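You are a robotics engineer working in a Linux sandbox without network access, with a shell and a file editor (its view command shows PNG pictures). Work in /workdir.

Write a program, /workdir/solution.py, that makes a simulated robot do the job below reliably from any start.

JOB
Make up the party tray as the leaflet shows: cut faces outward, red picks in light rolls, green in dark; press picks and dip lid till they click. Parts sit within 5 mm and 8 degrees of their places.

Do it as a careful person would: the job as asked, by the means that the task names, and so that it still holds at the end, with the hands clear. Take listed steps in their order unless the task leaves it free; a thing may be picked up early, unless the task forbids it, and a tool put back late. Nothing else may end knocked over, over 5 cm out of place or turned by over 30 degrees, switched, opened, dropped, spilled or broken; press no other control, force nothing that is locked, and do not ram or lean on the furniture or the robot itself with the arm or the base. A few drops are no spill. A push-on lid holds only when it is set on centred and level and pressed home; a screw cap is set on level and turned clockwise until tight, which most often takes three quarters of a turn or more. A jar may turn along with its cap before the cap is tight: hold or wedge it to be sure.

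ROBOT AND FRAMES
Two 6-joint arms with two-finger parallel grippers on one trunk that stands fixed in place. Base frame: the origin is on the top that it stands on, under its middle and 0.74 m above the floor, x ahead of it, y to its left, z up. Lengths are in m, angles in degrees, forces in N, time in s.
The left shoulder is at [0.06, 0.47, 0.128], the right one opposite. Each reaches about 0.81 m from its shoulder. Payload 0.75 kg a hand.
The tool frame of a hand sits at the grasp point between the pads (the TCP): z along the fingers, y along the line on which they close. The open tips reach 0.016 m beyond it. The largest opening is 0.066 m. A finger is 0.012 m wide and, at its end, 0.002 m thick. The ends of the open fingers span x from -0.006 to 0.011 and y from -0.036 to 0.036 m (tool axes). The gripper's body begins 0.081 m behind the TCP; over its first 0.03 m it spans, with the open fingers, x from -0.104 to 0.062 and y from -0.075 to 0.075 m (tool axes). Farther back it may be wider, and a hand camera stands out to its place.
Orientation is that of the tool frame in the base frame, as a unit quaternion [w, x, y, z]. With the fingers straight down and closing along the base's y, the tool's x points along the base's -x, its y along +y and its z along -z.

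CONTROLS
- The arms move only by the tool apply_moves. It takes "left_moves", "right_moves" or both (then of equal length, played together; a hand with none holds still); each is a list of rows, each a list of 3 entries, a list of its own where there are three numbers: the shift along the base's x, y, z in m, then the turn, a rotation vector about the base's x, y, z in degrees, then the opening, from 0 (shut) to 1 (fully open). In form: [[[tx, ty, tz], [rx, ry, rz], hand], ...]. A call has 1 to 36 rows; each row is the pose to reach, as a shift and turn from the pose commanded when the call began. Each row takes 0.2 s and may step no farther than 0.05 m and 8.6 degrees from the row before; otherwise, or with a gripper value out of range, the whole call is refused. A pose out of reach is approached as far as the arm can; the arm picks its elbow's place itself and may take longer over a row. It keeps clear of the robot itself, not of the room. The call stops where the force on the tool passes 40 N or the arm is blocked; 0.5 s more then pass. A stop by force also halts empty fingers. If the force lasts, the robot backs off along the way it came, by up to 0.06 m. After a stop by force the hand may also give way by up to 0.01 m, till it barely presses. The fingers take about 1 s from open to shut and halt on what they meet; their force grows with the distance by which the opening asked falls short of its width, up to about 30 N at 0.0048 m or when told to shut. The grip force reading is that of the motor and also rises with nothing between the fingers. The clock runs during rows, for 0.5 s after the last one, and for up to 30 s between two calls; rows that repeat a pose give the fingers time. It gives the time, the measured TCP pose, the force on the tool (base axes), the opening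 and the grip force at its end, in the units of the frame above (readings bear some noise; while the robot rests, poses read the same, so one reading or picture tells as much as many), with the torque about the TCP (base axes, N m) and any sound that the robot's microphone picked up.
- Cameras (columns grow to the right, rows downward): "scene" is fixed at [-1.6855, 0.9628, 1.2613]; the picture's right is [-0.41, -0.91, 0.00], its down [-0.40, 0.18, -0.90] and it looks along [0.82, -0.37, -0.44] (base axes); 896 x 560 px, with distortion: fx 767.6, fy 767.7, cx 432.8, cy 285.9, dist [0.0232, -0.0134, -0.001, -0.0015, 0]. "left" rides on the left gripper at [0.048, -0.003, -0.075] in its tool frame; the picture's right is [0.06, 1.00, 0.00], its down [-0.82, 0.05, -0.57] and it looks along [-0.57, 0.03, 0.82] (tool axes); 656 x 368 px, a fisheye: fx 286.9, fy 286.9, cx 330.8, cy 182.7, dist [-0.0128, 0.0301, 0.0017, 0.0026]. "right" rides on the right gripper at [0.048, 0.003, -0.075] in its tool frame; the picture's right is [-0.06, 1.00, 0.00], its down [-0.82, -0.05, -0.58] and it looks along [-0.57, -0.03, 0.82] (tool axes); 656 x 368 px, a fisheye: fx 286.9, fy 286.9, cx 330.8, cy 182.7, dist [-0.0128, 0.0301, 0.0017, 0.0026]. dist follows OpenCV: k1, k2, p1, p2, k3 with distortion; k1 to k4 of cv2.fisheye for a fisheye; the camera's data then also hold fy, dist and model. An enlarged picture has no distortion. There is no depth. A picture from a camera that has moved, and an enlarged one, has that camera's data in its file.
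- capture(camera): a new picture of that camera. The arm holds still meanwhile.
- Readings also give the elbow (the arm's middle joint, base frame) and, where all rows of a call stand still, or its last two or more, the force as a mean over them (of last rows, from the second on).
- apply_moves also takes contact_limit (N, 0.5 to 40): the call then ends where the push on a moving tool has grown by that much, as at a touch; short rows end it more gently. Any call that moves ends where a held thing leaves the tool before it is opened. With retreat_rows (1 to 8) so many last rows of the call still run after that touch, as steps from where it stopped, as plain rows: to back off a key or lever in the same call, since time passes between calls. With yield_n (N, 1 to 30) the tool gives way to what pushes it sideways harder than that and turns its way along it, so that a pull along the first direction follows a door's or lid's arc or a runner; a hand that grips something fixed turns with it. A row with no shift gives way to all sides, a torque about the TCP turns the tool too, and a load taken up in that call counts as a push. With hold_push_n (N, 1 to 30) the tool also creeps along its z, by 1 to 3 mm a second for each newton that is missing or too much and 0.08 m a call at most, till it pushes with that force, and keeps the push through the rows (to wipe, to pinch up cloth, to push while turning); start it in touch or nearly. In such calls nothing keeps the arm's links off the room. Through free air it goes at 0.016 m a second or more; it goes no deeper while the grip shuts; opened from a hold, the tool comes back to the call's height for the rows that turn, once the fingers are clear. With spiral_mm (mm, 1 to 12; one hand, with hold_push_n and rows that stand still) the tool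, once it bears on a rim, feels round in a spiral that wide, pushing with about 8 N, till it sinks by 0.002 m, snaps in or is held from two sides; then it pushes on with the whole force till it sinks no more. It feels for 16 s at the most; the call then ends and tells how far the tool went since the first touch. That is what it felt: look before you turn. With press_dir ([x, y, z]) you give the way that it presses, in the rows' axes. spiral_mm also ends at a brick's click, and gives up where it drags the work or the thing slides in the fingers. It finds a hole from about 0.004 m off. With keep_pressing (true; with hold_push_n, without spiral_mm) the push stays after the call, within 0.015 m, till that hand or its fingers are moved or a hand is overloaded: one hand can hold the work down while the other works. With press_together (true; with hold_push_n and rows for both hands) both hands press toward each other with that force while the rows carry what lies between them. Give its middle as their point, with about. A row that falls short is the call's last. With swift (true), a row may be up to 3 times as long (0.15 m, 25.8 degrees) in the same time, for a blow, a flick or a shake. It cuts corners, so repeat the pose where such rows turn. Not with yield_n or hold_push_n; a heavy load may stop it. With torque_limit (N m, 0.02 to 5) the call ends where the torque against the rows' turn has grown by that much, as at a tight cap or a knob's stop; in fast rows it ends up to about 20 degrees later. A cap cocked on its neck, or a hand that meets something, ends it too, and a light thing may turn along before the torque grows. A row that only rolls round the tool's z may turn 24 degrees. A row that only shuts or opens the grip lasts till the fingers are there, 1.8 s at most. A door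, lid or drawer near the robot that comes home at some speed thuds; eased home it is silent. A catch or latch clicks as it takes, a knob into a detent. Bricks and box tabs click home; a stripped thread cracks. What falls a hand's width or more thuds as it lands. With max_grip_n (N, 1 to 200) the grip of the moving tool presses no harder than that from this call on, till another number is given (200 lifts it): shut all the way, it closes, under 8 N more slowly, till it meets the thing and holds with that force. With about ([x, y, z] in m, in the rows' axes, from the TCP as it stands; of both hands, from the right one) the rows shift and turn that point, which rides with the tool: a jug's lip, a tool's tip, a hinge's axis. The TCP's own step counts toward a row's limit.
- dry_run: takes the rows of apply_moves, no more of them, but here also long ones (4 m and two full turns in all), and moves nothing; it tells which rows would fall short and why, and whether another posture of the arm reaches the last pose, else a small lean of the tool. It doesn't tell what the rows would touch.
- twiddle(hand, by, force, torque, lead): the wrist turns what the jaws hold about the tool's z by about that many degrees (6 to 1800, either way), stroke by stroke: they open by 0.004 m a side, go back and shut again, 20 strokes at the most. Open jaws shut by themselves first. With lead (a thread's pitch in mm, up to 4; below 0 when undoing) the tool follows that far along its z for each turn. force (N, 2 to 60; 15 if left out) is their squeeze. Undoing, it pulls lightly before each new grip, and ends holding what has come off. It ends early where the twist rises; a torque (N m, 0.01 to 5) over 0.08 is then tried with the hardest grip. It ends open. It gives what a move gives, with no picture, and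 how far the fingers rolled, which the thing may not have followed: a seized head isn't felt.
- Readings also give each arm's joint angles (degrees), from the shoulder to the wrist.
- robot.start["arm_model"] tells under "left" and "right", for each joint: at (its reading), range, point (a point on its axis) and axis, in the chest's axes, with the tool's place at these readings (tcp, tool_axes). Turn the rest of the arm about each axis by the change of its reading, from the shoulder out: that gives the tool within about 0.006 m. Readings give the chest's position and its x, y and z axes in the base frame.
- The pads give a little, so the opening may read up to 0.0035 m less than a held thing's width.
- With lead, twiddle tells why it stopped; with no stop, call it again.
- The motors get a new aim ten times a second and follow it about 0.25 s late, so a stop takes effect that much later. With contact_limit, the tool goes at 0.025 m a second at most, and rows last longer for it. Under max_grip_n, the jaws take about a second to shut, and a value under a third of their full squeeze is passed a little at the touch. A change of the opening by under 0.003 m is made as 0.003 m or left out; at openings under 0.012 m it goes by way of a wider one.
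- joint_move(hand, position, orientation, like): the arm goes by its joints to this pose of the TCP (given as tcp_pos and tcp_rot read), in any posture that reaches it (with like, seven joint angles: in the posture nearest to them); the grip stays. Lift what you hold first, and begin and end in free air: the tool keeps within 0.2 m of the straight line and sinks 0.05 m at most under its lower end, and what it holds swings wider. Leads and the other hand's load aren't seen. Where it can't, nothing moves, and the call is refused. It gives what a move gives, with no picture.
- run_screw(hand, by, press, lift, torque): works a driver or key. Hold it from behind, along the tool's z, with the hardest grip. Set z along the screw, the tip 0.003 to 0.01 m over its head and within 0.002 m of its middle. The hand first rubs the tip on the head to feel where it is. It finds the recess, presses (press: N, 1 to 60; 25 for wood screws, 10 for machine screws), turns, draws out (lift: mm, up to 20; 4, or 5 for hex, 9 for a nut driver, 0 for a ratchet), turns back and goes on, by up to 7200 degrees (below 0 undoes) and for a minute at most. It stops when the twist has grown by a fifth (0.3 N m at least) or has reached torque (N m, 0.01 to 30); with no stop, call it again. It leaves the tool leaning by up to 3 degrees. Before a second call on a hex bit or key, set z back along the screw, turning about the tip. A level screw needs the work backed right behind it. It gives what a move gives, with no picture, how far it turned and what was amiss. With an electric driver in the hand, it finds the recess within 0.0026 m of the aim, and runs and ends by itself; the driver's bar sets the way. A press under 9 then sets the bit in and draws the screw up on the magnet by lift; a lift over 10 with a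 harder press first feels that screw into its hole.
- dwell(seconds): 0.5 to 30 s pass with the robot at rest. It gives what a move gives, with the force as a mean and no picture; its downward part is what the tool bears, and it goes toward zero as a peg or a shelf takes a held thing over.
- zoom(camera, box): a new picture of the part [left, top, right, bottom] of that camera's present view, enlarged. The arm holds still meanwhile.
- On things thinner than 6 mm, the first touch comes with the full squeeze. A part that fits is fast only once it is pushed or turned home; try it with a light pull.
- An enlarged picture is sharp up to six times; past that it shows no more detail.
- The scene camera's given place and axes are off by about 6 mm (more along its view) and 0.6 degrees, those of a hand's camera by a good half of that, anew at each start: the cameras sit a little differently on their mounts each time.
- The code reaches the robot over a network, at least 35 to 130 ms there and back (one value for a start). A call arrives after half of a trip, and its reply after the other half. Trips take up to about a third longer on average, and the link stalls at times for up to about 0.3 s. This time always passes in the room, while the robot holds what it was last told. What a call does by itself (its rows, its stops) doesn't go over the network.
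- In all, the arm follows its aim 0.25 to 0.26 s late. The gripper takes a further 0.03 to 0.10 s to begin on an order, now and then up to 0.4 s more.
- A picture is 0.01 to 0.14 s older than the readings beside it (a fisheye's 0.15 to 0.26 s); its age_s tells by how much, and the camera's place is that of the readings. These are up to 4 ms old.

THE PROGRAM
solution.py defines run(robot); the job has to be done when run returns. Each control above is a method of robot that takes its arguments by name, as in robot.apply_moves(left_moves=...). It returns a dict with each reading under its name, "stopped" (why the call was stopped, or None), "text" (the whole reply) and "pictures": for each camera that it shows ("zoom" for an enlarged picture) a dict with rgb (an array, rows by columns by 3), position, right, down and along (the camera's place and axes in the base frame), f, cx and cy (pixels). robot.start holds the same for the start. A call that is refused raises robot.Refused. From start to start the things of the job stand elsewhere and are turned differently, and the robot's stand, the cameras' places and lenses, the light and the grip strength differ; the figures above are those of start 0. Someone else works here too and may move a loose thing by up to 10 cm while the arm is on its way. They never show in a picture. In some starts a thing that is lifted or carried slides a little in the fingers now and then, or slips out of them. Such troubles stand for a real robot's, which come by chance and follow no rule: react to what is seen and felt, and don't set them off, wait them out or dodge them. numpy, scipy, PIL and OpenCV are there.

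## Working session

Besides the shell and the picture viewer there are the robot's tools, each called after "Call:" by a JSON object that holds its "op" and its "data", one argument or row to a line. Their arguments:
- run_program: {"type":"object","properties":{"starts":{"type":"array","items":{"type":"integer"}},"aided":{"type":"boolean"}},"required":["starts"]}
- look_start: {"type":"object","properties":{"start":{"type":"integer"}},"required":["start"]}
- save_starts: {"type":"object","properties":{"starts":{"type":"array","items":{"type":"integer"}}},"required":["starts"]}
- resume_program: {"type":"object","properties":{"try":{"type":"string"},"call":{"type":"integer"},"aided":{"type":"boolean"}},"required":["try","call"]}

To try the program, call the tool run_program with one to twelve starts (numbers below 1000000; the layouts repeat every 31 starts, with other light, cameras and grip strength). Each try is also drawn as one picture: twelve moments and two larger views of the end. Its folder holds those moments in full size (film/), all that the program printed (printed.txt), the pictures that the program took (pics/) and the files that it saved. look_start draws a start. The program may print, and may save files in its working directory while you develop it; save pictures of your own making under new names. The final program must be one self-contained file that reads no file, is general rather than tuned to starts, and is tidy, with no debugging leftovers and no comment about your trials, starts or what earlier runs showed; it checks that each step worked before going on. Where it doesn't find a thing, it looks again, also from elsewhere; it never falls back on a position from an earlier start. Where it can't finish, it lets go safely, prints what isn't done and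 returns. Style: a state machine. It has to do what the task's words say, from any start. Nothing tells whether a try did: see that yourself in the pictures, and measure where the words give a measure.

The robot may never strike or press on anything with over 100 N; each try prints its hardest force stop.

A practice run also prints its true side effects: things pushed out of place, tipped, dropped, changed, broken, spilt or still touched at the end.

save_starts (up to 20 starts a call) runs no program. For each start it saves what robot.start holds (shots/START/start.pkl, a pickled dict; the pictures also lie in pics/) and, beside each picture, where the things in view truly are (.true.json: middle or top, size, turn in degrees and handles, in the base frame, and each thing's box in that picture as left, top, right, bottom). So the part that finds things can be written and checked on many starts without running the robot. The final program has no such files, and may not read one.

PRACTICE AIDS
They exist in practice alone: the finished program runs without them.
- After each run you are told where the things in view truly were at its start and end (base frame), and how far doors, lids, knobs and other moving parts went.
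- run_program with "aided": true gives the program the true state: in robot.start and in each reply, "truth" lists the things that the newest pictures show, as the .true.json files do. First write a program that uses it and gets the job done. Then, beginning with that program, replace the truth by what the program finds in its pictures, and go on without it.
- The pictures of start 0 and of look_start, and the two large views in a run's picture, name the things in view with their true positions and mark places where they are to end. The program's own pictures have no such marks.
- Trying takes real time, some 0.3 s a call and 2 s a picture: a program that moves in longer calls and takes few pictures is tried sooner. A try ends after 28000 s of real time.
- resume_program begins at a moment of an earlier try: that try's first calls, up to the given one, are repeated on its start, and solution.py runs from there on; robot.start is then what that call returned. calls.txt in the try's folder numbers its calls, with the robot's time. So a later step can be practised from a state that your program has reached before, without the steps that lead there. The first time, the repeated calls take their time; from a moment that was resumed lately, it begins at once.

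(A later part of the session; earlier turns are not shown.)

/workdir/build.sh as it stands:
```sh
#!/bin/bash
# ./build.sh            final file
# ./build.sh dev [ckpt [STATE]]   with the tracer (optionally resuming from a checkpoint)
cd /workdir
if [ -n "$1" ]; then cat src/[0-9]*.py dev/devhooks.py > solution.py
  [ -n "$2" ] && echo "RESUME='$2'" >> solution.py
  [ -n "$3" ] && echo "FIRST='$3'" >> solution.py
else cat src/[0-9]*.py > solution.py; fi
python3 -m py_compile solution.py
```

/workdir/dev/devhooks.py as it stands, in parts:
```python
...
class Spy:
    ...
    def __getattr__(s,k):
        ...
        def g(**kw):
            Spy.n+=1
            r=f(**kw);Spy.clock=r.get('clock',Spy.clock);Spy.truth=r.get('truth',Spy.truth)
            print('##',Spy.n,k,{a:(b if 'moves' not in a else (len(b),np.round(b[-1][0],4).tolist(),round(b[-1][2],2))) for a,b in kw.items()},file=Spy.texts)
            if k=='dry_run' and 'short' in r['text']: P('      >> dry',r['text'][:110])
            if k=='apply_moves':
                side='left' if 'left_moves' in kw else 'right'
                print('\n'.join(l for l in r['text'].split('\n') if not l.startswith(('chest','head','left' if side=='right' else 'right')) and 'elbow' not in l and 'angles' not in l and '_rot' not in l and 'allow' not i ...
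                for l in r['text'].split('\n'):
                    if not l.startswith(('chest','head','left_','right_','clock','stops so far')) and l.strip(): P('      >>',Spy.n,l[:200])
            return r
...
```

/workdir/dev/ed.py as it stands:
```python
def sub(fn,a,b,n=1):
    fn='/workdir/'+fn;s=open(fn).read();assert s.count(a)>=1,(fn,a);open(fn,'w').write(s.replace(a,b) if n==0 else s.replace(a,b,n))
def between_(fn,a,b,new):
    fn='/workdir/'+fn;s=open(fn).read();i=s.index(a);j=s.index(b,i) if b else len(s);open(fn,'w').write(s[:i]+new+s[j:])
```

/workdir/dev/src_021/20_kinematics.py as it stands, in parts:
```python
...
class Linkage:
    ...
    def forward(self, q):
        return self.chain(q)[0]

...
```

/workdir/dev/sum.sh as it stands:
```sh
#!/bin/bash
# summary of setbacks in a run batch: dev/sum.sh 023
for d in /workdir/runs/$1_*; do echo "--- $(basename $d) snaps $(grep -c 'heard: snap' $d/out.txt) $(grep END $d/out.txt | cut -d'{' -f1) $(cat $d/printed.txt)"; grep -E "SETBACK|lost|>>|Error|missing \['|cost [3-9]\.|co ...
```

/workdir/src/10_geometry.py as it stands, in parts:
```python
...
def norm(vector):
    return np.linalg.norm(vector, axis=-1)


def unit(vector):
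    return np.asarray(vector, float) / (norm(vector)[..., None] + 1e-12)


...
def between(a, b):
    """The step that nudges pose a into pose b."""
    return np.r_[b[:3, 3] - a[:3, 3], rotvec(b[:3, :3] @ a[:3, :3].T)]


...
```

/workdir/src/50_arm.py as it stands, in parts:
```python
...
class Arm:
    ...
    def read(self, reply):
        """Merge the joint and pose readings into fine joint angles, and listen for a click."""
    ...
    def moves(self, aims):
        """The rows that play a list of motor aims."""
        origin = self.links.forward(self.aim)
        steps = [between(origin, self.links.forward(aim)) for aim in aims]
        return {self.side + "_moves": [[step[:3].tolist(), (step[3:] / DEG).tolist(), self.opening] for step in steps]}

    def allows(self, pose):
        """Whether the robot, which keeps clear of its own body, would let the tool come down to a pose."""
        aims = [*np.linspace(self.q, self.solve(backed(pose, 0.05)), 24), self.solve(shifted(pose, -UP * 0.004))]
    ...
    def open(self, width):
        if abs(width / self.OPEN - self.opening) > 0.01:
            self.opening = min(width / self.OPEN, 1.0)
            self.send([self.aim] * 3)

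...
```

```bash
cd /workdir; bash dev/sum.sh 028 | cut -c1-200; bash dev/sum.sh 029 | cut -c1-200; head -16 runs/028_start38/out.txt | cut -c1-160; head -26 runs/029_start50/out.txt | cut -c1-160
```

```text
--- 028_start38 snaps 6 END 541 1112.1 921 600 MB  
      >> dry left hand would fall short: row 25 (row 25: the arm would meet the robot's body; short by 0.041 m and 0.0 degr
      >> dry left hand would fall short: row 25 (row 25: the arm would meet the robot's body; short by 0.043 m and 0.0 degr
      >> dry left hand would fall short: row 25 (row 25: the arm would meet the robot's body; short by 0.029 m and 0.0 degr
      >> dry left hand would fall short: row 25 (row 25: the arm would meet the robot's body; short by 0.05 m and 0.0 degre
      >> dry left hand would fall short: row 25 (row 25: the arm would meet the robot's body; short by 0.048 m and 0.0 degr
      >> dry left hand would fall short: row 25 (row 25: the arm would meet the robot's body; short by 0.034 m and 0.0 degr
===== #158 light roll left at [0.173, 0.352, 0.027] tilt 1 grip 0 lean -20 cost 3.0 place [0.15, 0.0, 0.0]
      >> dry left hand would fall short: row 25 (row 25: the arm would meet the robot's body; short by 0.028 m and 0.0 degr
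===== #159 light roll left at [0.173, 0.352, 0.027] tilt 1 grip 0 lean 20 cost 3.2 place [0.15, 0.0, 0.0]
      >> dry left hand would fall short: row 25 (row 25: the arm would meet the robot's body; short by 0.051 m and 0.0 degr
===== #160 light roll left at [0.173, 0.352, 0.027] tilt 1 grip 0 lean -20 cost 3.2 place [0.15, 0.0, 0.0]
      >> dry left hand would fall short: row 25 (row 25: the arm would meet the robot's body; short by 0.05 m and 1.0 degre
===== #161 light roll left at [0.173, 0.352, 0.027] tilt 1 grip 0 lean -30 cost 3.6 place [0.15, 0.0, 0.0]
      >> dry left hand would fall short: row 25 (row 25: the arm would meet the robot's body; short by 0.021 m and 0.0 degr
===== #162 light roll left at [0.173, 0.352, 0.027] tilt 1 grip 0 lean 30 cost 3.8 place [0.15, 0.0, 0.0]
      >> dry left hand would fall short: row 25 (row 25: the arm would meet the robot's body; short by 0.052 m and 0.0 degr
===== #163 light roll left at [0.173, 0.352, 0.027] tilt 1 grip 0 lean -30 cost 3.8 place [0.15, 0.0, 0.0]
      >> dry left hand would fall short: row 25 (row 25: the arm would meet the robot's body; short by 0.051 m and 1.0 degr
===== #164 light roll left at [0.173, 0.352, 0.027] tilt 1 grip 0 lean 25 cost 4.0 place [0.15, 0.0, 0.0]
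      >> dry left hand would fall short: row 25 (row 25: the arm would meet the robot's body; short by 0.022 m and 0.0 degr
===== #165 light roll left at [0.173, 0.352, 0.027] tilt 1 grip 2 lean 0 cost 4.0 place [0.15, 0.0, 0.0]
      >> 167 left joints allow a turn about the tool's z of: [170.0, -170.0]
      >> 168 left joints allow a turn about the tool's z of: [170.0, -170.0]
      >> 169 left joints allow a turn about the tool's z of: [170.0, -170.0]
      >> 171 left joints allow a turn about the tool's z of: [50.0, -30.0]
      >> 172 left joints allow a turn about the tool's z of: [60.0, -40.0]
      >> 174 left joints allow a turn about the tool's z of: [40.0, -20.0]
      >> 175 left joints allow a turn about the tool's z of: [40.0, -20.0]
      >> 176 left joints allow a turn about the tool's z of: [40.0, -20.0]
      >> 177 left joints allow a turn about the tool's z of: [40.0, -20.0]
      >> 178 left joints allow a turn about the tool's z of: [170.0, -170.0]
      >> 179 left joints allow a turn about the tool's z of: [170.0, -170.0]
      >> 180 left joints allow a turn about the tool's z of: [160.0, -180.0]
      >> 181 left joints allow a turn about the tool's z of: [160.0, -180.0]
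      >> 183 left joints allow a turn about the tool's z of: [160.0, -180.0]
      >> 184 left joints allow a turn about the tool's z of: [160.0, -180.0]
      >> 186 left joints allow a turn about the tool's z of: [160.0, -180.0]
      >> 187 left joints allow a turn about the tool's z of: [160.0, -180.0]
      >> 188 left joints allow a turn about the tool's z of: [160.0, -180.0]
      >> 190 left joints allow a turn about the tool's z of: [160.0, -180.0]
      >> 191 left joints allow a turn about the tool's z of: [160.0, -180.0]
      >> 192 left joints allow a turn about the tool's z of: [160.0, -180.0]
      >> 194 right joints allow a turn about the tool's z of: [140.0, -200.0]
      >> 195 right joints allow a turn about the tool's z of: [90.0, -250.0]
      >> 196 right joints allow a turn about the tool's z of: [90.0, -250.0]
      >> 197 right joints allow a turn about the tool's z of: [90.0, -250.0]
      >> 199 right joints allow a turn about the tool's z of: [90.0, -250.0]
      >> 201 right joints allow a turn about the tool's z of: [90.0, -250.0]
      >> 202 right joints allow a turn about the tool's z of: [90.0, -250.0]
      >> 203 right joints allow a turn about the tool's z of: [90.0, -250.0]
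      >> 204 right joints allow a turn about the tool's z of: [90.0, -250.0]
      >> 205 right joints allow a turn about the tool's z of: [90.0, -250.0]
      >> 206 right joints allow a turn about the tool's z of: [150.0, -190.0]
      >> 207 right joints allow a turn about the tool's z of: [150.0, -190.0]
      >> 209 right joints allow a turn about the tool's z of: [160.0, -190.0]
      >> 210 right joints allow a turn about the tool's z of: [160.0, -190.0]
      >> 212 right joints allow a turn about the tool's z of: [160.0, -190.0]
      >> 213 right joints allow a turn about the tool's z of: [160.0, -190.0]
      >> 214 right joints allow a turn about the tool's z of: [160.0, -190.0]
      >> 215 right joints allow a turn about the tool's z of: [160.0, -190.0]
      >> 217 right joints allow a turn about the tool's z of: [160.0, -190.0]
      >> 218 right joints allow a turn about the tool's z of: [180.0, -160.0]
      >> 220 left joints allow a turn about the tool's z of: [290.0, -50.0]
      >> 221 left joints allow a turn about the tool's z of: [290.0, -50.0]
      >> 222 left joints allow a turn about the tool's z of: [290.0, -50.0]
!!!!! SETBACK #223 the dark roll is not seen where it should be
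      >> 224 left joints allow a turn about the tool's z of: [290.0, -50.0]
      >> 225 left joints allow a turn about the tool's z of: [280.0, -60.0]
      >> 226 left joints allow a turn about the tool's z of: [260.0, -80.0]
      >> 228 left joints allow a turn about the tool's z of: [290.0, -50.0]
      >> 230 left joints allow a turn about the tool's z of: [210.0, -130.0]
      >> 232 left joints allow a turn about the tool's z of: [160.0, -180.0]
      >> 234 left joints allow a turn about the tool's z of: [120.0, -220.0]
      >> 236 left joints allow a turn about the tool's z of: [60.0, -290.0]
      >> 238 left joints allow a turn about the tool's z of: [170.0, -170.0]
      >> 240 left joints allow a turn about the tool's z of: [210.0, -130.0]
      >> 242 left joints allow a turn about the tool's z of: [160.0, -180.0]
      >> 243 right joints allow a turn about the tool's z of: [130.0, -210.0]
      >> 245 right joints allow a turn about the tool's z of: [170.0, -170.0]
      >> 247 right joints allow a turn about the tool's z of: [280.0, -60.0]
      >> 249 right joints allow a turn about the tool's z of: [220.0, -120.0]
      >> 251 right joints allow a turn about the tool's z of: [180.0, -160.0]
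      >> 253 right joints allow a turn about the tool's z of: [130.0, -210.0]
      >> 255 right joints allow a turn about the tool's z of: [50.0, -290.0]
      >> 257 right joints allow a turn about the tool's z of: [80.0, -260.0]
      >> 259 right joints allow a turn about the tool's z of: [180.0, -160.0]
      >> 261 left joints allow a turn about the tool's z of: [300.0, -40.0]
      >> 262 left joints allow a turn about the tool's z of: [300.0, -40.0]
      >> 264 left joints allow a turn about the tool's z of: [300.0, -40.0]
      >> 266 left joints allow a turn about the tool's z of: [300.0, -40.0]
      >> 267 left joints allow a turn about the tool's z of: [300.0, -40.0]
      >> 268 left joints allow a turn about the tool's z of: [300.0, -40.0]
      >> 269 left joints allow a turn about the tool's z of: [300.0, -40.0]
      >> 270 left joints allow a turn about the tool's z of: [300.0, -40.0]
      >> 271 left joints allow a turn about the tool's z of: [300.0, -40.0]
      >> 272 left joints allow a turn about the tool's z of: [300.0, -40.0]
      >> 273 left joints allow a turn about the tool's z of: [190.0, -150.0]
      >> 274 left joints allow a turn about the tool's z of: [80.0, -260.0]
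      >> 275 left joints allow a turn about the tool's z of: [80.0, -260.0]
      >> 277 left joints allow a turn about the tool's z of: [80.0, -260.0]
      >> 278 left joints allow a turn about the tool's z of: [80.0, -260.0]
      >> 279 left joints allow a turn about the tool's z of: [80.0, -260.0]
      >> 281 left joints allow a turn about the tool's z of: [80.0, -260.0]
      >> 282 left joints allow a turn about the tool's z of: [80.0, -260.0]
      >> 283 left joints allow a turn about the tool's z of: [80.0, -260.0]
      >> dry left hand would fall short: row 23, 24, 25 (row 23: joint 6 at its end (1 is at the shoulder); short by 0.007 
      >> 286 left joints allow a turn about the tool's z of: [80.0, -260.0]
      >> 287 left joints allow a turn about the tool's z of: [150.0, -190.0]
      >> 288 left joints allow a turn about the tool's z of: [220.0, -120.0]
      >> 289 left joints allow a turn about the tool's z of: [220.0, -120.0]
      >> 290 left joints allow a turn about the tool's z of: [220.0, -120.0]
      >> 292 left joints allow a turn about the tool's z of: [220.0, -120.0]
      >> 294 left joints allow a turn about the tool's z of: [220.0, -120.0]
      >> 295 left joints allow a turn about the tool's z of: [220.0, -120.0]
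      >> 296 left joints allow a turn about the tool's z of: [220.0, -120.0]
      >> 297 left joints allow a turn about the tool's z of: [220.0, -120.0]
      >> 298 left joints allow a turn about the tool's z of: [220.0, -120.0]
      >> 299 left joints allow a turn about the tool's z of: [210.0, -130.0]
      >> 300 left joints allow a turn about the tool's z of: [210.0, -130.0]
      >> 302 left joints allow a turn about the tool's z of: [220.0, -130.0]
      >> 303 left joints allow a turn about the tool's z of: [220.0, -130.0]
      >> 304 left joints allow a turn about the tool's z of: [220.0, -130.0]
      >> 306 left joints allow a turn about the tool's z of: [220.0, -130.0]
      >> 307 left joints allow a turn about the tool's z of: [220.0, -130.0]
      >> 308 left joints allow a turn about the tool's z of: [220.0, -130.0]
      >> 311 left joints allow a turn about the tool's z of: [220.0, -130.0]
      >> 312 left joints allow a turn about the tool's z of: [260.0, -80.0]
      >> 313 left joints allow a turn about the tool's z of: [310.0, -30.0]
      >> 314 left joints allow a turn about the tool's z of: [310.0, -30.0]
      >> 315 left joints allow a turn about the tool's z of: [310.0, -30.0]
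      >> 317 left joints allow a turn about the tool's z of: [310.0, -40.0]
      >> 319 left joints allow a turn about the tool's z of: [310.0, -40.0]
      >> 320 left joints allow a turn about the tool's z of: [310.0, -40.0]
      >> 321 left joints allow a turn about the tool's z of: [310.0, -40.0]
      >> 322 left joints allow a turn about the tool's z of: [310.0, -40.0]
      >> 323 left joints allow a turn about the tool's z of: [310.0, -40.0]
      >> 324 left joints allow a turn about the tool's z of: [310.0, -30.0]
      >> 325 left joints allow a turn about the tool's z of: [310.0, -30.0]
      >> 326 left joints allow a turn about the tool's z of: [310.0, -30.0]
      >> 327 left joints allow a turn about the tool's z of: [310.0, -30.0]
      >> 329 left joints allow a turn about the tool's z of: [310.0, -40.0]
      >> 330 left joints allow a turn about the tool's z of: [310.0, -40.0]
      >> 332 left joints allow a turn about the tool's z of: [310.0, -40.0]
      >> 333 left joints allow a turn about the tool's z of: [310.0, -40.0]
      >> 334 left joints allow a turn about the tool's z of: [310.0, -40.0]
      >> 335 left joints allow a turn about the tool's z of: [310.0, -40.0]
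      >> 337 left joints allow a turn about the tool's z of: [310.0, -40.0]
      >> 338 left joints allow a turn about the tool's z of: [260.0, -90.0]
      >> 339 left joints allow a turn about the tool's z of: [200.0, -140.0]
      >> 341 left joints allow a turn about the tool's z of: [260.0, -80.0]
      >> 343 left joints allow a turn about the tool's z of: [180.0, -160.0]
      >> 345 left joints allow a turn about the tool's z of: [130.0, -210.0]
      >> 347 left joints allow a turn about the tool's z of: [100.0, -240.0]
      >> 349 left joints allow a turn about the tool's z of: [160.0, -180.0]
      >> 351 right joints allow a turn about the tool's z of: [210.0, -130.0]
      >> 352 right joints allow a turn about the tool's z of: [210.0, -130.0]
      >> 354 right joints allow a turn about the tool's z of: [210.0, -130.0]
      >> 356 right joints allow a turn about the tool's z of: [210.0, -130.0]
      >> 357 right joints allow a turn about the tool's z of: [210.0, -130.0]
      >> 358 right joints allow a turn about the tool's z of: [210.0, -130.0]
      >> 359 right joints allow a turn about the tool's z of: [210.0, -130.0]
      >> 360 right joints allow a turn about the tool's z of: [130.0, -210.0]
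      >> 361 right joints allow a turn about the tool's z of: [130.0, -210.0]
      >> 363 right joints allow a turn about the tool's z of: [240.0, -100.0]
      >> 364 right joints allow a turn about the tool's z of: [240.0, -100.0]
      >> 365 right joints allow a turn about the tool's z of: [240.0, -100.0]
      >> 366 right joints allow a turn about the tool's z of: [240.0, -100.0]
      >> 368 right joints allow a turn about the tool's z of: [240.0, -100.0]
      >> 369 right joints allow a turn about the tool's z of: [240.0, -100.0]
      >> 370 right joints allow a turn about the tool's z of: [240.0, -100.0]
      >> 371 right joints allow a turn about the tool's z of: [240.0, -100.0]
      >> 372 right joints allow a turn about the tool's z of: [240.0, -100.0]
      >> 373 right joints allow a turn about the tool's z of: [240.0, -100.0]
      >> 374 right joints allow a turn about the tool's z of: [240.0, -100.0]
      >> 375 right joints allow a turn about the tool's z of: [240.0, -100.0]
      >> 376 right joints allow a turn about the tool's z of: [240.0, -100.0]
      >> 379 right joints allow a turn about the tool's z of: [200.0, -150.0]
      >> 380 right joints allow a turn about the tool's z of: [200.0, -150.0]
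      >> 382 right joints allow a turn about the tool's z of: [200.0, -150.0]
      >> 383 right joints allow a turn about the tool's z of: [200.0, -150.0]
      >> 385 right joints allow a turn about the tool's z of: [200.0, -150.0]
      >> 386 right joints allow a turn about the tool's z of: [200.0, -150.0]
      >> 387 right joints allow a turn about the tool's z of: [200.0, -150.0]
< truncated lines 186-314 >
... left joints allow a turn about the tool's z of: [310.0, -30.0]
      >> 302 left joints allow a turn about the tool's z of: [300.0, -40.0]
      >> 304 left joints allow a turn about the tool's z of: [300.0, -40.0]
      >> 305 left joints allow a turn about the tool's z of: [300.0, -40.0]
      >> 307 left joints allow a turn about the tool's z of: [300.0, -40.0]
      >> 308 left joints allow a turn about the tool's z of: [300.0, -40.0]
      >> 309 left joints allow a turn about the tool's z of: [300.0, -40.0]
      >> 310 left joints allow a turn about the tool's z of: [300.0, -40.0]
      >> 312 left joints allow a turn about the tool's z of: [300.0, -40.0]
      >> 313 left joints allow a turn about the tool's z of: [200.0, -140.0]
      >> 315 left joints allow a turn about the tool's z of: [260.0, -90.0]
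      >> 317 left joints allow a turn about the tool's z of: [180.0, -170.0]
      >> 319 left joints allow a turn about the tool's z of: [130.0, -210.0]
      >> 321 left joints allow a turn about the tool's z of: [100.0, -250.0]
      >> 323 left joints allow a turn about the tool's z of: [160.0, -190.0]
      >> 325 right joints allow a turn about the tool's z of: [20.0, -320.0]
      >> 326 right joints allow a turn about the tool's z of: [20.0, -320.0]
      >> 328 right joints allow a turn about the tool's z of: [20.0, -320.0]
      >> 329 right joints allow a turn about the tool's z of: [20.0, -320.0]
      >> 331 right joints allow a turn about the tool's z of: [20.0, -320.0]
      >> 332 right joints allow a turn about the tool's z of: [20.0, -320.0]
      >> 333 right joints allow a turn about the tool's z of: [20.0, -320.0]
      >> 334 right joints allow a turn about the tool's z of: [20.0, -320.0]
      >> 335 right joints allow a turn about the tool's z of: [20.0, -320.0]
      >> 336 right joints allow a turn about the tool's z of: [50.0, -290.0]
      >> 337 right joints allow a turn about the tool's z of: [50.0, -290.0]
      >> 339 right joints allow a turn about the tool's z of: [120.0, -220.0]
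      >> 340 right joints allow a turn about the tool's z of: [120.0, -220.0]
      >> 341 right joints allow a turn about the tool's z of: [120.0, -220.0]
      >> 342 right joints allow a turn about the tool's z of: [120.0, -220.0]
      >> 344 right joints allow a turn about the tool's z of: [120.0, -220.0]
      >> 345 right joints allow a turn about the tool's z of: [120.0, -220.0]
      >> 346 right joints allow a turn about the tool's z of: [120.0, -220.0]
      >> 347 right joints allow a turn about the tool's z of: [120.0, -220.0]
      >> 348 right joints allow a turn about the tool's z of: [120.0, -220.0]
      >> 349 right joints allow a turn about the tool's z of: [120.0, -220.0]
      >> 350 right joints allow a turn about the tool's z of: [120.0, -220.0]
      >> 353 right joints allow a turn about the tool's z of: [210.0, -130.0]
      >> 354 right joints allow a turn about the tool's z of: [210.0, -130.0]
      >> 356 right joints allow a turn about the tool's z of: [210.0, -130.0]
      >> 358 right joints allow a turn about the tool's z of: [210.0, -130.0]
      >> 359 right joints allow a turn about the tool's z of: [210.0, -130.0]
      >> 360 right joints allow a turn about the tool's z of: [210.0, -130.0]
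      >> 361 right joints allow a turn about the tool's z of: [210.0, -130.0]
      >> 362 right joints allow a turn about the tool's z of: [250.0, -90.0]
      >> 363 right joints allow a turn about the tool's z of: [250.0, -90.0]
      >> 365 right joints allow a turn about the tool's z of: [300.0, -40.0]
      >> 366 right joints allow a turn about the tool's z of: [300.0, -40.0]
      >> 367 right joints allow a turn about the tool's z of: [300.0, -40.0]
      >> 369 right joints allow a turn about the tool's z of: [300.0, -40.0]
      >> 370 right joints allow a turn about the tool's z of: [300.0, -40.0]
      >> 371 right joints allow a turn about the tool's z of: [300.0, -40.0]
      >> 372 right joints allow a turn about the tool's z of: [300.0, -40.0]
      >> 373 right joints allow a turn about the tool's z of: [300.0, -40.0]
      >> 374 right joints allow a turn about the tool's z of: [300.0, -40.0]
      >> 375 right joints allow a turn about the tool's z of: [300.0, -40.0]
      >> dry right hand would fall short: row 19, 20, 21, 22, 23, 24, 25 (row 19: joint 6 at its end (1 is at the shoulder)
      >> 378 right joints allow a turn about the tool's z of: [190.0, -150.0]
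      >> 379 right joints allow a turn about the tool's z of: [90.0, -250.0]
      >> 380 right joints allow a turn about the tool's z of: [90.0, -250.0]
      >> 382 right joints allow a turn about the tool's z of: [90.0, -250.0]
      >> 383 right joints allow a turn about the tool's z of: [90.0, -250.0]
      >> 385 right joints allow a turn about the tool's z of: [90.0, -260.0]
      >> 386 right joints allow a turn about the tool's z of: [90.0, -260.0]
      >> 387 right joints allow a turn about the tool's z of: [90.0, -250.0]
      >> 388 right joints allow a turn about the tool's z of: [100.0, -250.0]
      >> 389 right joints allow a turn about the tool's z of: [170.0, -170.0]
      >> 390 right joints allow a turn about the tool's z of: [170.0, -170.0]
      >> 392 right joints allow a turn about the tool's z of: [170.0, -170.0]
      >> 393 right joints allow a turn about the tool's z of: [170.0, -170.0]
      >> 394 right joints allow a turn about the tool's z of: [170.0, -170.0]
      >> 395 right joints allow a turn about the tool's z of: [170.0, -170.0]
      >> 397 right joints allow a turn about the tool's z of: [170.0, -170.0]
      >> 399 right joints allow a turn about the tool's z of: [170.0, -170.0]
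      >> 400 right joints allow a turn about the tool's z of: [170.0, -170.0]
      >> 401 right joints allow a turn about the tool's z of: [170.0, -170.0]
      >> 402 right joints allow a turn about the tool's z of: [170.0, -170.0]
      >> 403 right joints allow a turn about the tool's z of: [170.0, -170.0]
      >> 404 right joints allow a turn about the tool's z of: [170.0, -170.0]
      >> 405 right joints allow a turn about the tool's z of: [170.0, -170.0]
      >> 406 right joints allow a turn about the tool's z of: [170.0, -170.0]
      >> 407 right joints allow a turn about the tool's z of: [170.0, -170.0]
      >> 410 right joints allow a turn about the tool's z of: [270.0, -70.0]
      >> 411 right joints allow a turn about the tool's z of: [270.0, -70.0]
      >> 413 right joints allow a turn about the tool's z of: [270.0, -70.0]
      >> 414 right joints allow a turn about the tool's z of: [270.0, -70.0]
      >> 416 right joints allow a turn about the tool's z of: [270.0, -70.0]
      >> 417 right joints allow a turn about the tool's z of: [270.0, -70.0]
      >> 418 right joints allow a turn about the tool's z of: [270.0, -70.0]
      >> 419 right joints allow a turn about the tool's z of: [270.0, -70.0]
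      >> 420 right joints allow a turn about the tool's z of: [270.0, -70.0]
      >> 421 right joints allow a turn about the tool's z of: [150.0, -200.0]
      >> 422 right joints allow a turn about the tool's z of: [20.0, -320.0]
      >> 423 right joints allow a turn about the tool's z of: [20.0, -320.0]
      >> 425 right joints allow a turn about the tool's z of: [30.0, -320.0]
      >> 426 right joints allow a turn about the tool's z of: [30.0, -320.0]
      >> 428 right joints allow a turn about the tool's z of: [30.0, -320.0]
      >> 429 right joints allow a turn about the tool's z of: [30.0, -320.0]
      >> 430 right joints allow a turn about the tool's z of: [30.0, -320.0]
      >> 431 right joints allow a turn about the tool's z of: [30.0, -320.0]
      >> 432 right joints allow a turn about the tool's z of: [30.0, -320.0]
      >> 433 right joints allow a turn about the tool's z of: [30.0, -320.0]
      >> 434 right joints allow a turn about the tool's z of: [30.0, -320.0]
      >> 435 right joints allow a turn about the tool's z of: [30.0, -320.0]
      >> 436 right joints allow a turn about the tool's z of: [30.0, -320.0]
      >> 437 right joints allow a turn about the tool's z of: [30.0, -320.0]
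      >> 440 right joints allow a turn about the tool's z of: [90.0, -260.0]
      >> 441 right joints allow a turn about the tool's z of: [90.0, -260.0]
      >> 443 right joints allow a turn about the tool's z of: [90.0, -260.0]
      >> 445 right joints allow a turn about the tool's z of: [80.0, -260.0]
      >> 446 right joints allow a turn about the tool's z of: [80.0, -260.0]
      >> 447 right joints allow a turn about the tool's z of: [90.0, -260.0]
      >> 448 right joints allow a turn about the tool's z of: [90.0, -250.0]
      >> 449 right joints allow a turn about the tool's z of: [190.0, -150.0]
      >> 450 right joints allow a turn about the tool's z of: [190.0, -150.0]
      >> 452 right joints allow a turn about the tool's z of: [220.0, -120.0]
      >> 453 right joints allow a turn about the tool's z of: [220.0, -120.0]
      >> 454 right joints allow a turn about the tool's z of: [220.0, -120.0]
      >> 455 right joints allow a turn about the tool's z of: [220.0, -120.0]
      >> 456 right joints allow a turn about the tool's z of: [220.0, -120.0]
      >> 458 right joints allow a turn about the tool's z of: [220.0, -120.0]
      >> 460 right joints allow a turn about the tool's z of: [220.0, -120.0]
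      >> 461 right joints allow a turn about the tool's z of: [220.0, -120.0]
      >> 462 right joints allow a turn about the tool's z of: [220.0, -120.0]
      >> 463 right joints allow a turn about the tool's z of: [220.0, -120.0]
      >> 464 right joints allow a turn about the tool's z of: [220.0, -120.0]
      >> 465 right joints allow a turn about the tool's z of: [220.0, -120.0]
      >> dry right hand would fall short: row 20, 21, 22, 23, 24, 25 (row 20: joint 6 at its end (1 is at the shoulder); sh
      >> 468 right joints allow a turn about the tool's z of: [220.0, -120.0]
      >> 469 right joints allow a turn about the tool's z of: [120.0, -220.0]
      >> 470 right joints allow a turn about the tool's z of: [30.0, -320.0]
      >> 471 right joints allow a turn about the tool's z of: [30.0, -320.0]
      >> 473 right joints allow a turn about the tool's z of: [30.0, -310.0]
      >> 474 right joints allow a turn about the tool's z of: [30.0, -320.0]
      >> 476 right joints allow a turn about the tool's z of: [30.0, -310.0]
      >> 477 right joints allow a turn about the tool's z of: [30.0, -310.0]
      >> 478 right joints allow a turn about the tool's z of: [30.0, -310.0]
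      >> 479 right joints allow a turn about the tool's z of: [30.0, -310.0]
      >> 480 right joints allow a turn about the tool's z of: [30.0, -310.0]
      >> 481 right joints allow a turn about the tool's z of: [90.0, -250.0]
      >> 482 right joints allow a turn about the tool's z of: [160.0, -190.0]
      >> 483 right joints allow a turn about the tool's z of: [150.0, -190.0]
      >> 485 right joints allow a turn about the tool's z of: [140.0, -210.0]
      >> 486 right joints allow a turn about the tool's z of: [130.0, -210.0]
      >> 487 right joints allow a turn about the tool's z of: [130.0, -210.0]
      >> 489 right joints allow a turn about the tool's z of: [130.0, -210.0]
      >> 490 right joints allow a turn about the tool's z of: [130.0, -210.0]
      >> 491 right joints allow a turn about the tool's z of: [130.0, -210.0]
      >> 492 right joints allow a turn about the tool's z of: [130.0, -210.0]
      >> 494 right joints allow a turn about the tool's z of: [110.0, -240.0]
      >> 496 right joints allow a turn about the tool's z of: [70.0, -280.0]
      >> 498 right joints allow a turn about the tool's z of: [140.0, -200.0]
      >> 500 right joints allow a turn about the tool's z of: [190.0, -150.0]
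      >> 502 right joints allow a turn about the tool's z of: [230.0, -120.0]
      >> 504 right joints allow a turn about the tool's z of: [180.0, -160.0]
===== #152 light roll left at [0.173, 0.352, 0.027] tilt 1 grip 0 lean 0 cost 2.7 place [0.15, 0.0, 0.0]
APPROACH #152 t0
      >> dry left hand would fall short: row 25 (row 25: the arm would meet the robot's body; short by 0.041 m and 0.0 degr
===== #153 light roll left at [0.173, 0.352, 0.027] tilt 1 grip 0 lean 0 cost 2.7 place [0.15, 0.0, 0.0]
APPROACH #153 t0
      >> dry left hand would fall short: row 25 (row 25: the arm would meet the robot's body; short by 0.043 m and 0.0 degr
===== #154 light roll left at [0.173, 0.352, 0.027] tilt 1 grip 0 lean 15 cost 2.8 place [0.15, 0.0, 0.0]
APPROACH #154 t0
      >> dry left hand would fall short: row 25 (row 25: the arm would meet the robot's body; short by 0.029 m and 0.0 degr
===== #155 light roll left at [0.173, 0.352, 0.027] tilt 1 grip 0 lean 10 cost 2.8 place [0.15, 0.0, 0.0]
APPROACH #155 t0
      >> dry left hand would fall short: row 25 (row 25: the arm would meet the robot's body; short by 0.05 m and 0.0 degre
===== #156 light roll left at [0.173, 0.352, 0.027] tilt 1 grip 0 lean -10 cost 2.8 place [0.15, 0.0, 0.0]
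APPROACH #156 t0
      >> dry left hand would fall short: row 25 (row 25: the arm would meet the robot's body; short by 0.048 m and 0.0 degr
===== #157 light roll left at [0.173, 0.352, 0.027] tilt 1 grip 0 lean -10 cost 2.8 place [0.15, 0.0, 0.0]
===== #288 dark roll left at [0.643, 0.242, 0.025] tilt 2 grip 4 lean 25 cost 7.7 place 5
APPROACH #288 t0
      >> 289 right joints allow a turn about the tool's z of: [190.0, -160.0]
      >> 291 left joints allow a turn about the tool's z of: [260.0, -80.0]
      >> 292 left joints allow a turn about the tool's z of: [260.0, -90.0]
   fit dark roll 0.97/87 [-0.3, -0.7, 2.5, -2.1, 2.2, -1.0] 
      >> 294 left joints allow a turn about the tool's z of: [260.0, -90.0]
   trim 0 [-0.3, 0.1, -0.6, -0.2, -0.1, 0.0]
   fit dark roll 0.98/88 [0.3, -0.1, 0.3, 0.2, 0.1, -0.1] 
   fit dark roll 0.98/176 [-0.1, 0.0, -0.2, 0.0, 0.1, -0.0] 
GRASP #295 t632
      >> 296 left joints allow a turn about the tool's z of: [260.0, -90.0]
   trim 0 [0.5, 0.2, -0.8, 0.1, 0.1, 0.1]
      >> 297 left joints allow a turn about the tool's z of: [260.0, -90.0]
      >> 298 left joints allow a turn about the tool's z of: [260.0, -90.0]
      >> 299 left joints allow a turn about the tool's z of: [260.0, -80.0]
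   width 0.047
CARRY #299 t642
      >> 300 left joints allow a turn about the tool's z of: [270.0, -80.0]
      >> 301 left joints allow a turn about the tool's z of: [310.0, -30.0]
      >> 302 left joints allow a turn about the tool's z of: [300.0, -40.0]
   fit platter 0.92/72 [-0.5, -0.4, -0.4, 0.1, 0.2, -0.1] 
   fit dark roll 0.97/71 [0.1, -1.2, 0.4, 0.2, -1.9, -0.5] 
LINE_UP #303 t651
      >> 304 left joints allow a turn about the tool's z of: [300.0, -40.0]
      >> 305 left joints allow a turn about the tool's z of: [300.0, -40.0]
```

```bash
cd /workdir && python3 - <<'E'
exec(open('/workdir/dev/ed.py').read())
sub('dev/devhooks.py',"if not l.startswith(('chest','head','left_','right_','clock','stops so far'))","if 'allow a turn' not in l and not l.startswith(('chest','head','left_','right_','clock','stops so far'))")
sub('src/50_arm.py','''        steps = [between(origin, self.links.forward(aim)) for aim in aims]
''','''        steps = [between(origin, self.links.forward(aim)) for aim in aims]
        for before, step in zip(steps, steps[1:]):
            if norm(step[3:] - before[3:]) > np.pi:
                step[3:] -= 2 * np.pi * unit(step[3:])
''')
sub('src/50_arm.py','"""The rows that play a list of motor aims."""','"""The rows that play a list of motor aims; their turns may go on past half a turn."""')
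E
sed -i '/allow a turn/d' runs/028*/out.txt runs/029*/out.txt; cat dev/sum.sh; ./build.sh dev
```

```text
#!/bin/bash
# summary of setbacks in a run batch: dev/sum.sh 023
for d in /workdir/runs/$1_*; do echo "--- $(basename $d) snaps $(grep -c 'heard: snap' $d/out.txt) $(grep END $d/out.txt | cut -d'{' -f1) $(cat $d/printed.txt)"; grep -E "SETBACK|lost|>>|Error|missing \['|cost [3-9]\.|cost [0-9][0-9]" $d/out.txt | grep -v 'heard: snap$' | cut -c1-170; done
```

Call:
{"op": "run_program", "data": {
  "starts": [40,41,42,44,45]
}}

```text
start 40: the program ran to its end; ended at 964 s after 474 calls; force stops 0; side effects: none; picture: runs/030_start40/film.png
truly, at the start (base frame, m): party platter middle [0.38, -0.035, 0.008], turned -93.0 degrees; ham hoagie portion middle [0.448, 0.235, 0.038], turned -160.0 degrees; turkey hoagie portion middle [0.247, 0.23, 0.038], turned 111.0 degrees; ham hoagie portion middle [0.45, 0.339, 0.038], turned 157.0 degrees; turkey hoagie portion middle [0.472, 0.466, 0.034], turned 130.0 degrees; ham hoagie portion middle [0.238, 0.437, 0.038], turned -115.0 degrees; turkey hoagie portion middle [0.544, 0.359, 0.035], turned -99.0 degrees; honey mustard dip middle [0.519, -0.461, 0.02], turned 97.0 degrees; bead pick middle [0.452, -0.256, 0.046], turned -90.0 degrees; bead pick middle [0.452, -0.298, 0.046], turned -90.0 degrees; dip lid middle [0.274, -0.476, 0.015], turned 79.0 degrees; cutting board middle [0.37, 0.305, 0.005], turned -90.0 degrees; cutting board middle [0.337, -0.36, 0.016], turned -90.0 degrees; leaflet middle [0.651, -0.017, 0.133], turned -91.0 degrees
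truly, at the end (base frame, m): party platter middle [0.381, -0.035, 0.008], turned -93.0 degrees; ham hoagie portion middle [0.421, -0.113, 0.032], turned -153.0 degrees; turkey hoagie portion middle [0.342, 0.042, 0.032], turned -153.0 degrees; ham hoagie portion middle [0.292, -0.033, 0.032], turned 87.0 degrees; turkey hoagie portion middle [0.334, -0.108, 0.032], turned -33.0 degrees; ham hoagie portion middle [0.43, 0.037, 0.032], turned 147.0 degrees; turkey hoagie portion middle [0.47, -0.038, 0.032], turned -92.0 degrees; honey mustard dip middle [0.382, -0.035, 0.024], turned 178.0 degrees; bead pick middle [0.292, -0.033, 0.066], turned 179.0 degrees; bead pick middle [0.342, 0.042, 0.066], turned -105.0 degrees; bead pick middle [0.43, 0.037, 0.066], turned -93.0 degrees; bead pick middle [0.47, -0.038, 0.066], turned -51.0 degrees; bead pick middle [0.421, -0.113, 0.066], turned 20.0 degrees; bead pick middle [0.334, -0.108, 0.066], turned 68.0 degrees; dip lid middle [0.382, -0.035, 0.042], turned 73.0 degrees; cutting board middle [0.338, -0.361, 0.016], turned -90.0 degrees

start 41: the program ran to its end; ended at 1011 s after 490 calls; force stops 0; side effects: none; picture: runs/030_start41/film.png
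truly, at the start (base frame, m): party platter middle [0.364, -0.007, 0.008], turned -89.0 degrees; ham hoagie portion middle [0.221, 0.413, 0.038], turned 145.0 degrees; turkey hoagie portion middle [0.37, 0.466, 0.038], turned -134.0 degrees; ham hoagie portion middle [0.539, 0.346, 0.035], turned -135.0 degrees; turkey hoagie portion middle [0.289, 0.226, 0.038], turned -168.0 degrees; ham hoagie portion middle [0.417, 0.304, 0.038], turned 158.0 degrees; turkey hoagie portion middle [0.177, 0.277, 0.034], turned -129.0 degrees; honey mustard dip middle [0.252, -0.204, 0.03], turned -31.0 degrees; bead pick middle [0.485, -0.221, 0.046], turned -90.0 degrees; bead pick middle [0.485, -0.263, 0.046], turned -90.0 degrees; bead pick middle [0.485, -0.347, 0.046], turned -90.0 degrees; bead pick middle [0.485, -0.305, 0.046], turned -90.0 degrees; bead pick middle [0.485, -0.389, 0.046], turned -90.0 degrees; bead pick middle [0.485, -0.431, 0.046], turned -90.0 degrees; dip lid middle [0.627, -0.386, 0.005], turned 18.0 degrees; cutting board middle [0.366, 0.343, 0.005], turned -92.0 degrees
truly, at the end (base frame, m): party platter middle [0.365, -0.007, 0.008], turned -89.0 degrees; ham hoagie portion middle [0.41, 0.07, 0.032], turned 151.0 degrees; turkey hoagie portion middle [0.321, 0.067, 0.032], turned -149.0 degrees; ham hoagie portion middle [0.412, -0.084, 0.032], turned -149.0 degrees; turkey hoagie portion middle [0.453, -0.006, 0.032], turned -89.0 degrees; ham hoagie portion middle [0.277, -0.01, 0.032], turned 91.0 degrees; turkey hoagie portion middle [0.323, -0.084, 0.032], turned -29.0 degrees; honey mustard dip middle [0.365, -0.007, 0.024], turned 159.0 degrees; bead pick middle [0.412, -0.084, 0.066], turned 54.0 degrees; bead pick middle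 [0.321, 0.067, 0.066], turned -42.0 degrees; bead pick middle [0.277, -0.01, 0.066], turned 145.0 degrees; bead pick middle [0.323, -0.084, 0.066], turned 133.0 degrees; bead pick middle [0.41, 0.07, 0.066], turned -110.0 degrees; bead pick middle [0.453, -0.006, 0.066], turned -69.0 degrees; dip lid middle [0.365, -0.007, 0.042], turned 179.0 degrees; cutting board middle [0.366, 0.343, 0.005], turned -92.0 degrees

start 42: the program ran to its end; ended at 949 s after 463 calls; force stops 0; side effects: none; picture: runs/030_start42/film.png
truly, at the start (base frame, m): party platter middle [0.37, -0.013, 0.008], turned -90.0 degrees; ham hoagie portion middle [0.284, 0.4, 0.038], turned 97.0 degrees; turkey hoagie portion middle [0.173, 0.211, 0.028], turned -4.0 degrees; ham hoagie portion middle [0.467, 0.197, 0.038], turned -24.0 degrees; turkey hoagie portion middle [0.352, 0.193, 0.038], turned -69.0 degrees; ham hoagie portion middle [0.57, 0.351, 0.028], turned -14.0 degrees; turkey hoagie portion middle [0.545, 0.431, 0.032], turned 3.0 degrees; honey mustard dip middle [0.346, -0.42, 0.03], turned 153.0 degrees; bead pick middle [0.481, -0.266, 0.046], turned -99.0 degrees; bead pick middle [0.475, -0.307, 0.046], turned -99.0 degrees; bead pick middle [0.461, -0.39, 0.046], turned -99.0 degrees; bead pick middle [0.468, -0.349, 0.046], turned -99.0 degrees; bead pick middle [0.455, -0.432, 0.046], turned -99.0 degrees; bead pick middle [0.448, -0.473, 0.046], turned -99.0 degrees; dip lid middle [0.216, -0.227, 0.015], turned -65.0 degrees; cutting board middle [0.351, -0.35, 0.016], turned -99.0 degrees
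truly, at the end (base frame, m): party platter middle [0.37, -0.013, 0.008], turned -90.0 degrees; ham hoagie portion middle [0.416, 0.062, 0.032], turned -30.0 degrees; turkey hoagie portion middle [0.326, -0.088, 0.032], turned -30.0 degrees; ham hoagie portion middle [0.282, -0.015, 0.032], turned -90.0 degrees; turkey hoagie portion middle [0.328, 0.062, 0.032], turned 30.0 degrees; ham hoagie portion middle [0.415, -0.091, 0.032], turned -150.0 degrees; turkey hoagie portion middle [0.459, -0.014, 0.032], turned -91.0 degrees; honey mustard dip middle [0.371, -0.012, 0.024], turned 121.0 degrees; bead pick middle [0.416, 0.062, 0.066], turned -111.0 degrees; bead pick middle [0.459, -0.014, 0.066], turned -40.0 degrees; bead pick middle [0.415, -0.091, 0.066], turned -1.0 degrees; bead pick middle [0.328, 0.062, 0.066], turned -91.0 degrees; bead pick middle [0.282, -0.015, 0.066], turned -120.0 degrees; bead pick middle [0.326, -0.088, 0.066], turned 29.0 degrees; dip lid middle [0.371, -0.012, 0.042], turned 76.0 degrees; cutting board middle [0.352, -0.35, 0.016], turned -100.0 degrees

start 44: the program ran to its end; ended at 901 s after 454 calls; force stops 0; side effects: none; picture: runs/030_start44/film.png
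truly, at the start (base frame, m): party platter middle [0.385, -0.008, 0.008], turned -88.0 degrees; ham hoagie portion middle [0.276, 0.301, 0.038], turned 122.0 degrees; turkey hoagie portion middle [0.447, 0.421, 0.038], turned 130.0 degrees; ham hoagie portion middle [0.389, 0.22, 0.038], turned -143.0 degrees; turkey hoagie portion middle [0.482, 0.256, 0.038], turned -47.0 degrees; ham hoagie portion middle [0.581, 0.291, 0.028], turned 3.0 degrees; turkey hoagie portion middle [0.298, 0.484, 0.034], turned 59.0 degrees; honey mustard dip middle [0.254, -0.489, 0.03], turned -110.0 degrees; bead pick middle [0.451, -0.23, 0.046], turned -83.0 degrees; bead pick middle [0.456, -0.272, 0.046], turned -83.0 degrees; bead pick middle [0.461, -0.314, 0.046], turned -83.0 degrees; bead pick middle [0.476, -0.439, 0.046], turned -83.0 degrees; dip lid middle [0.383, -0.467, 0.015], turned 142.0 degrees; cutting board middle [0.349, -0.347, 0.016], turned -83.0 degrees; cutting board middle [0.361, 0.327, 0.005], turned -86.0 degrees; leaflet middle [0.65, -0.019, 0.133], turned -90.0 degrees
truly, at the end (base frame, m): party platter middle [0.385, -0.008, 0.008], turned -88.0 degrees; ham hoagie portion middle [0.429, 0.068, 0.032], turned 152.0 degrees; turkey hoagie portion middle [0.339, 0.065, 0.032], turned 32.0 degrees; ham hoagie portion middle [0.297, -0.012, 0.032], turned 92.0 degrees; turkey hoagie portion middle [0.474, -0.005, 0.032], turned -88.0 degrees; ham hoagie portion middle [0.431, -0.083, 0.032], turned 32.0 degrees; turkey hoagie portion middle [0.345, -0.086, 0.032], turned -28.0 degrees; honey mustard dip middle [0.386, -0.007, 0.024], turned -69.0 degrees; bead pick middle [0.297, -0.012, 0.066], turned -72.0 degrees; bead pick middle [0.474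, -0.005, 0.066], turned -40.0 degrees; bead pick middle [0.429, 0.068, 0.066], turned -92.0 degrees; bead pick middle [0.339, 0.065, 0.066], turned -104.0 degrees; bead pick middle [0.431, -0.083, 0.066], turned -41.0 degrees; bead pick middle [0.345, -0.086, 0.066], turned 47.0 degrees; dip lid middle [0.386, -0.007, 0.042], turned -153.0 degrees; cutting board middle [0.349, -0.347, 0.016], turned -84.0 degrees

start 45: the program ran to its end; ended at 1134 s after 557 calls; force stops 0; side effects: none; picture: runs/030_start45/film.png
truly, at the start (base frame, m): party platter middle [0.39, -0.06, 0.008], turned -90.0 degrees; ham hoagie portion middle [0.388, 0.212, 0.038], turned 10.0 degrees; turkey hoagie portion middle [0.193, 0.06, 0.028], turned -82.0 degrees; ham hoagie portion middle [0.221, 0.42, 0.033], turned -79.0 degrees; turkey hoagie portion middle [0.28, 0.149, 0.038], turned 110.0 degrees; ham hoagie portion middle [0.559, 0.242, 0.028], turned 126.0 degrees; turkey hoagie portion middle [0.466, 0.138, 0.038], turned 98.0 degrees; honey mustard dip middle [0.362, -0.282, 0.03], turned 38.0 degrees; bead pick middle [0.486, -0.261, 0.046], turned -89.0 degrees; bead pick middle [0.487, -0.303, 0.046], turned -89.0 degrees; bead pick middle [0.489, -0.387, 0.046], turned -89.0 degrees; bead pick middle [0.488, -0.345, 0.046], turned -89.0 degrees; bead pick middle [0.49, -0.429, 0.046], turned -89.0 degrees; bead pick middle [0.49, -0.471, 0.046], turned -89.0 degrees; dip lid middle [0.468, -0.58, 0.005], turned 63.0 degrees; cutting board middle [0.362, 0.255, 0.005], turned -92.0 degrees
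truly, at the end (base frame, m): party platter middle [0.39, -0.06, 0.008], turned -90.0 degrees; ham hoagie portion middle [0.303, -0.058, 0.032], turned 90.0 degrees; turkey hoagie portion middle [0.347, -0.135, 0.032], turned 149.0 degrees; ham hoagie portion middle [0.434, -0.135, 0.032], turned -150.0 degrees; turkey hoagie portion middle [0.347, 0.016, 0.032], turned 30.0 degrees; ham hoagie portion middle [0.436, 0.015, 0.032], turned 151.0 degrees; turkey hoagie portion middle [0.479, -0.061, 0.032], turned 90.0 degrees; honey mustard dip middle [0.391, -0.06, 0.024], turned -153.0 degrees; bead pick middle [0.436, 0.015, 0.066], turned -110.0 degrees; bead pick middle [0.479, -0.061, 0.066], turned -39.0 degrees; bead pick middle [0.434, -0.135, 0.066], turned -20.0 degrees; bead pick middle [0.347, 0.016, 0.066], turned -89.0 degrees; bead pick middle [0.303, -0.058, 0.066], turned 152.0 degrees; bead pick middle [0.347, -0.135, 0.066], turned 171.0 degrees; dip lid middle [0.391, -0.06, 0.042], turned -67.0 degrees; cutting board middle [0.373, -0.367, 0.016], turned -89.0 degrees
```

```bash
cd /workdir; bash dev/sum.sh 030 | cut -c1-200; cp -r src dev/src_030; ./build.sh && cp solution.py dev/solution_030.py
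```

```text
--- 030_start40 snaps 7 END 474 964.5 1361 579 MB  
--- 030_start41 snaps 7 END 490 1010.5 1451 584 MB  
!!!!! SETBACK #91 the dip lid does not sit in its place
!!!!! SETBACK #118 the dip lid does not sit in its place
--- 030_start42 snaps 7 END 463 949.1 1355 579 MB  
!!!!! SETBACK #88 the dip lid does not sit in its place
--- 030_start44 snaps 7 END 454 901.3 1287 585 MB  
!!!!! SETBACK #82 the dip lid does not sit in its place
!!!!! SETBACK #86 the dip lid keeps moving
--- 030_start45 snaps 7 END 557 1133.8 1588 636 MB  
      >> 162 left hand out of reach, approached as far as the arm can: row 6 (row 6: the arm would meet the robot's body; short by 0.004 m and 0.0 degrees)
!!!!! SETBACK #162 the left arm stopped: out of reach
===== #197 light roll left at [0.219, 0.422, 0.032] tilt 21 grip 0 lean -25 cost 3.1 place [0.15, -0.1, 0.0]
      >> dry left hand would fall short: row 25 (row 25: the arm would meet the robot's body; short by 0.012 m and 0.0 degr
===== #199 light roll left at [0.219, 0.422, 0.032] tilt 21 grip 0 lean 15 cost 3.4 place [0.13, -0.02, 0.0]
      >> dry left hand would fall short: row 25 (row 25: the arm would meet the robot's body; short by 0.014 m and 0.0 degr
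===== #200 light roll left at [0.219, 0.422, 0.032] tilt 21 grip 0 lean -35 cost 3.4 place [0.15, -0.1, 0.0]
      >> dry left hand would fall short: row 25 (row 25: the arm would meet the robot's body; short by 0.007 m and 0.0 degr
===== #201 light roll left at [0.219, 0.422, 0.032] tilt 21 grip 0 lean 35 cost 3.4 place [0.21, -0.16, 0.0]
!!!!! SETBACK #275 the dark roll does not sit in its place
```

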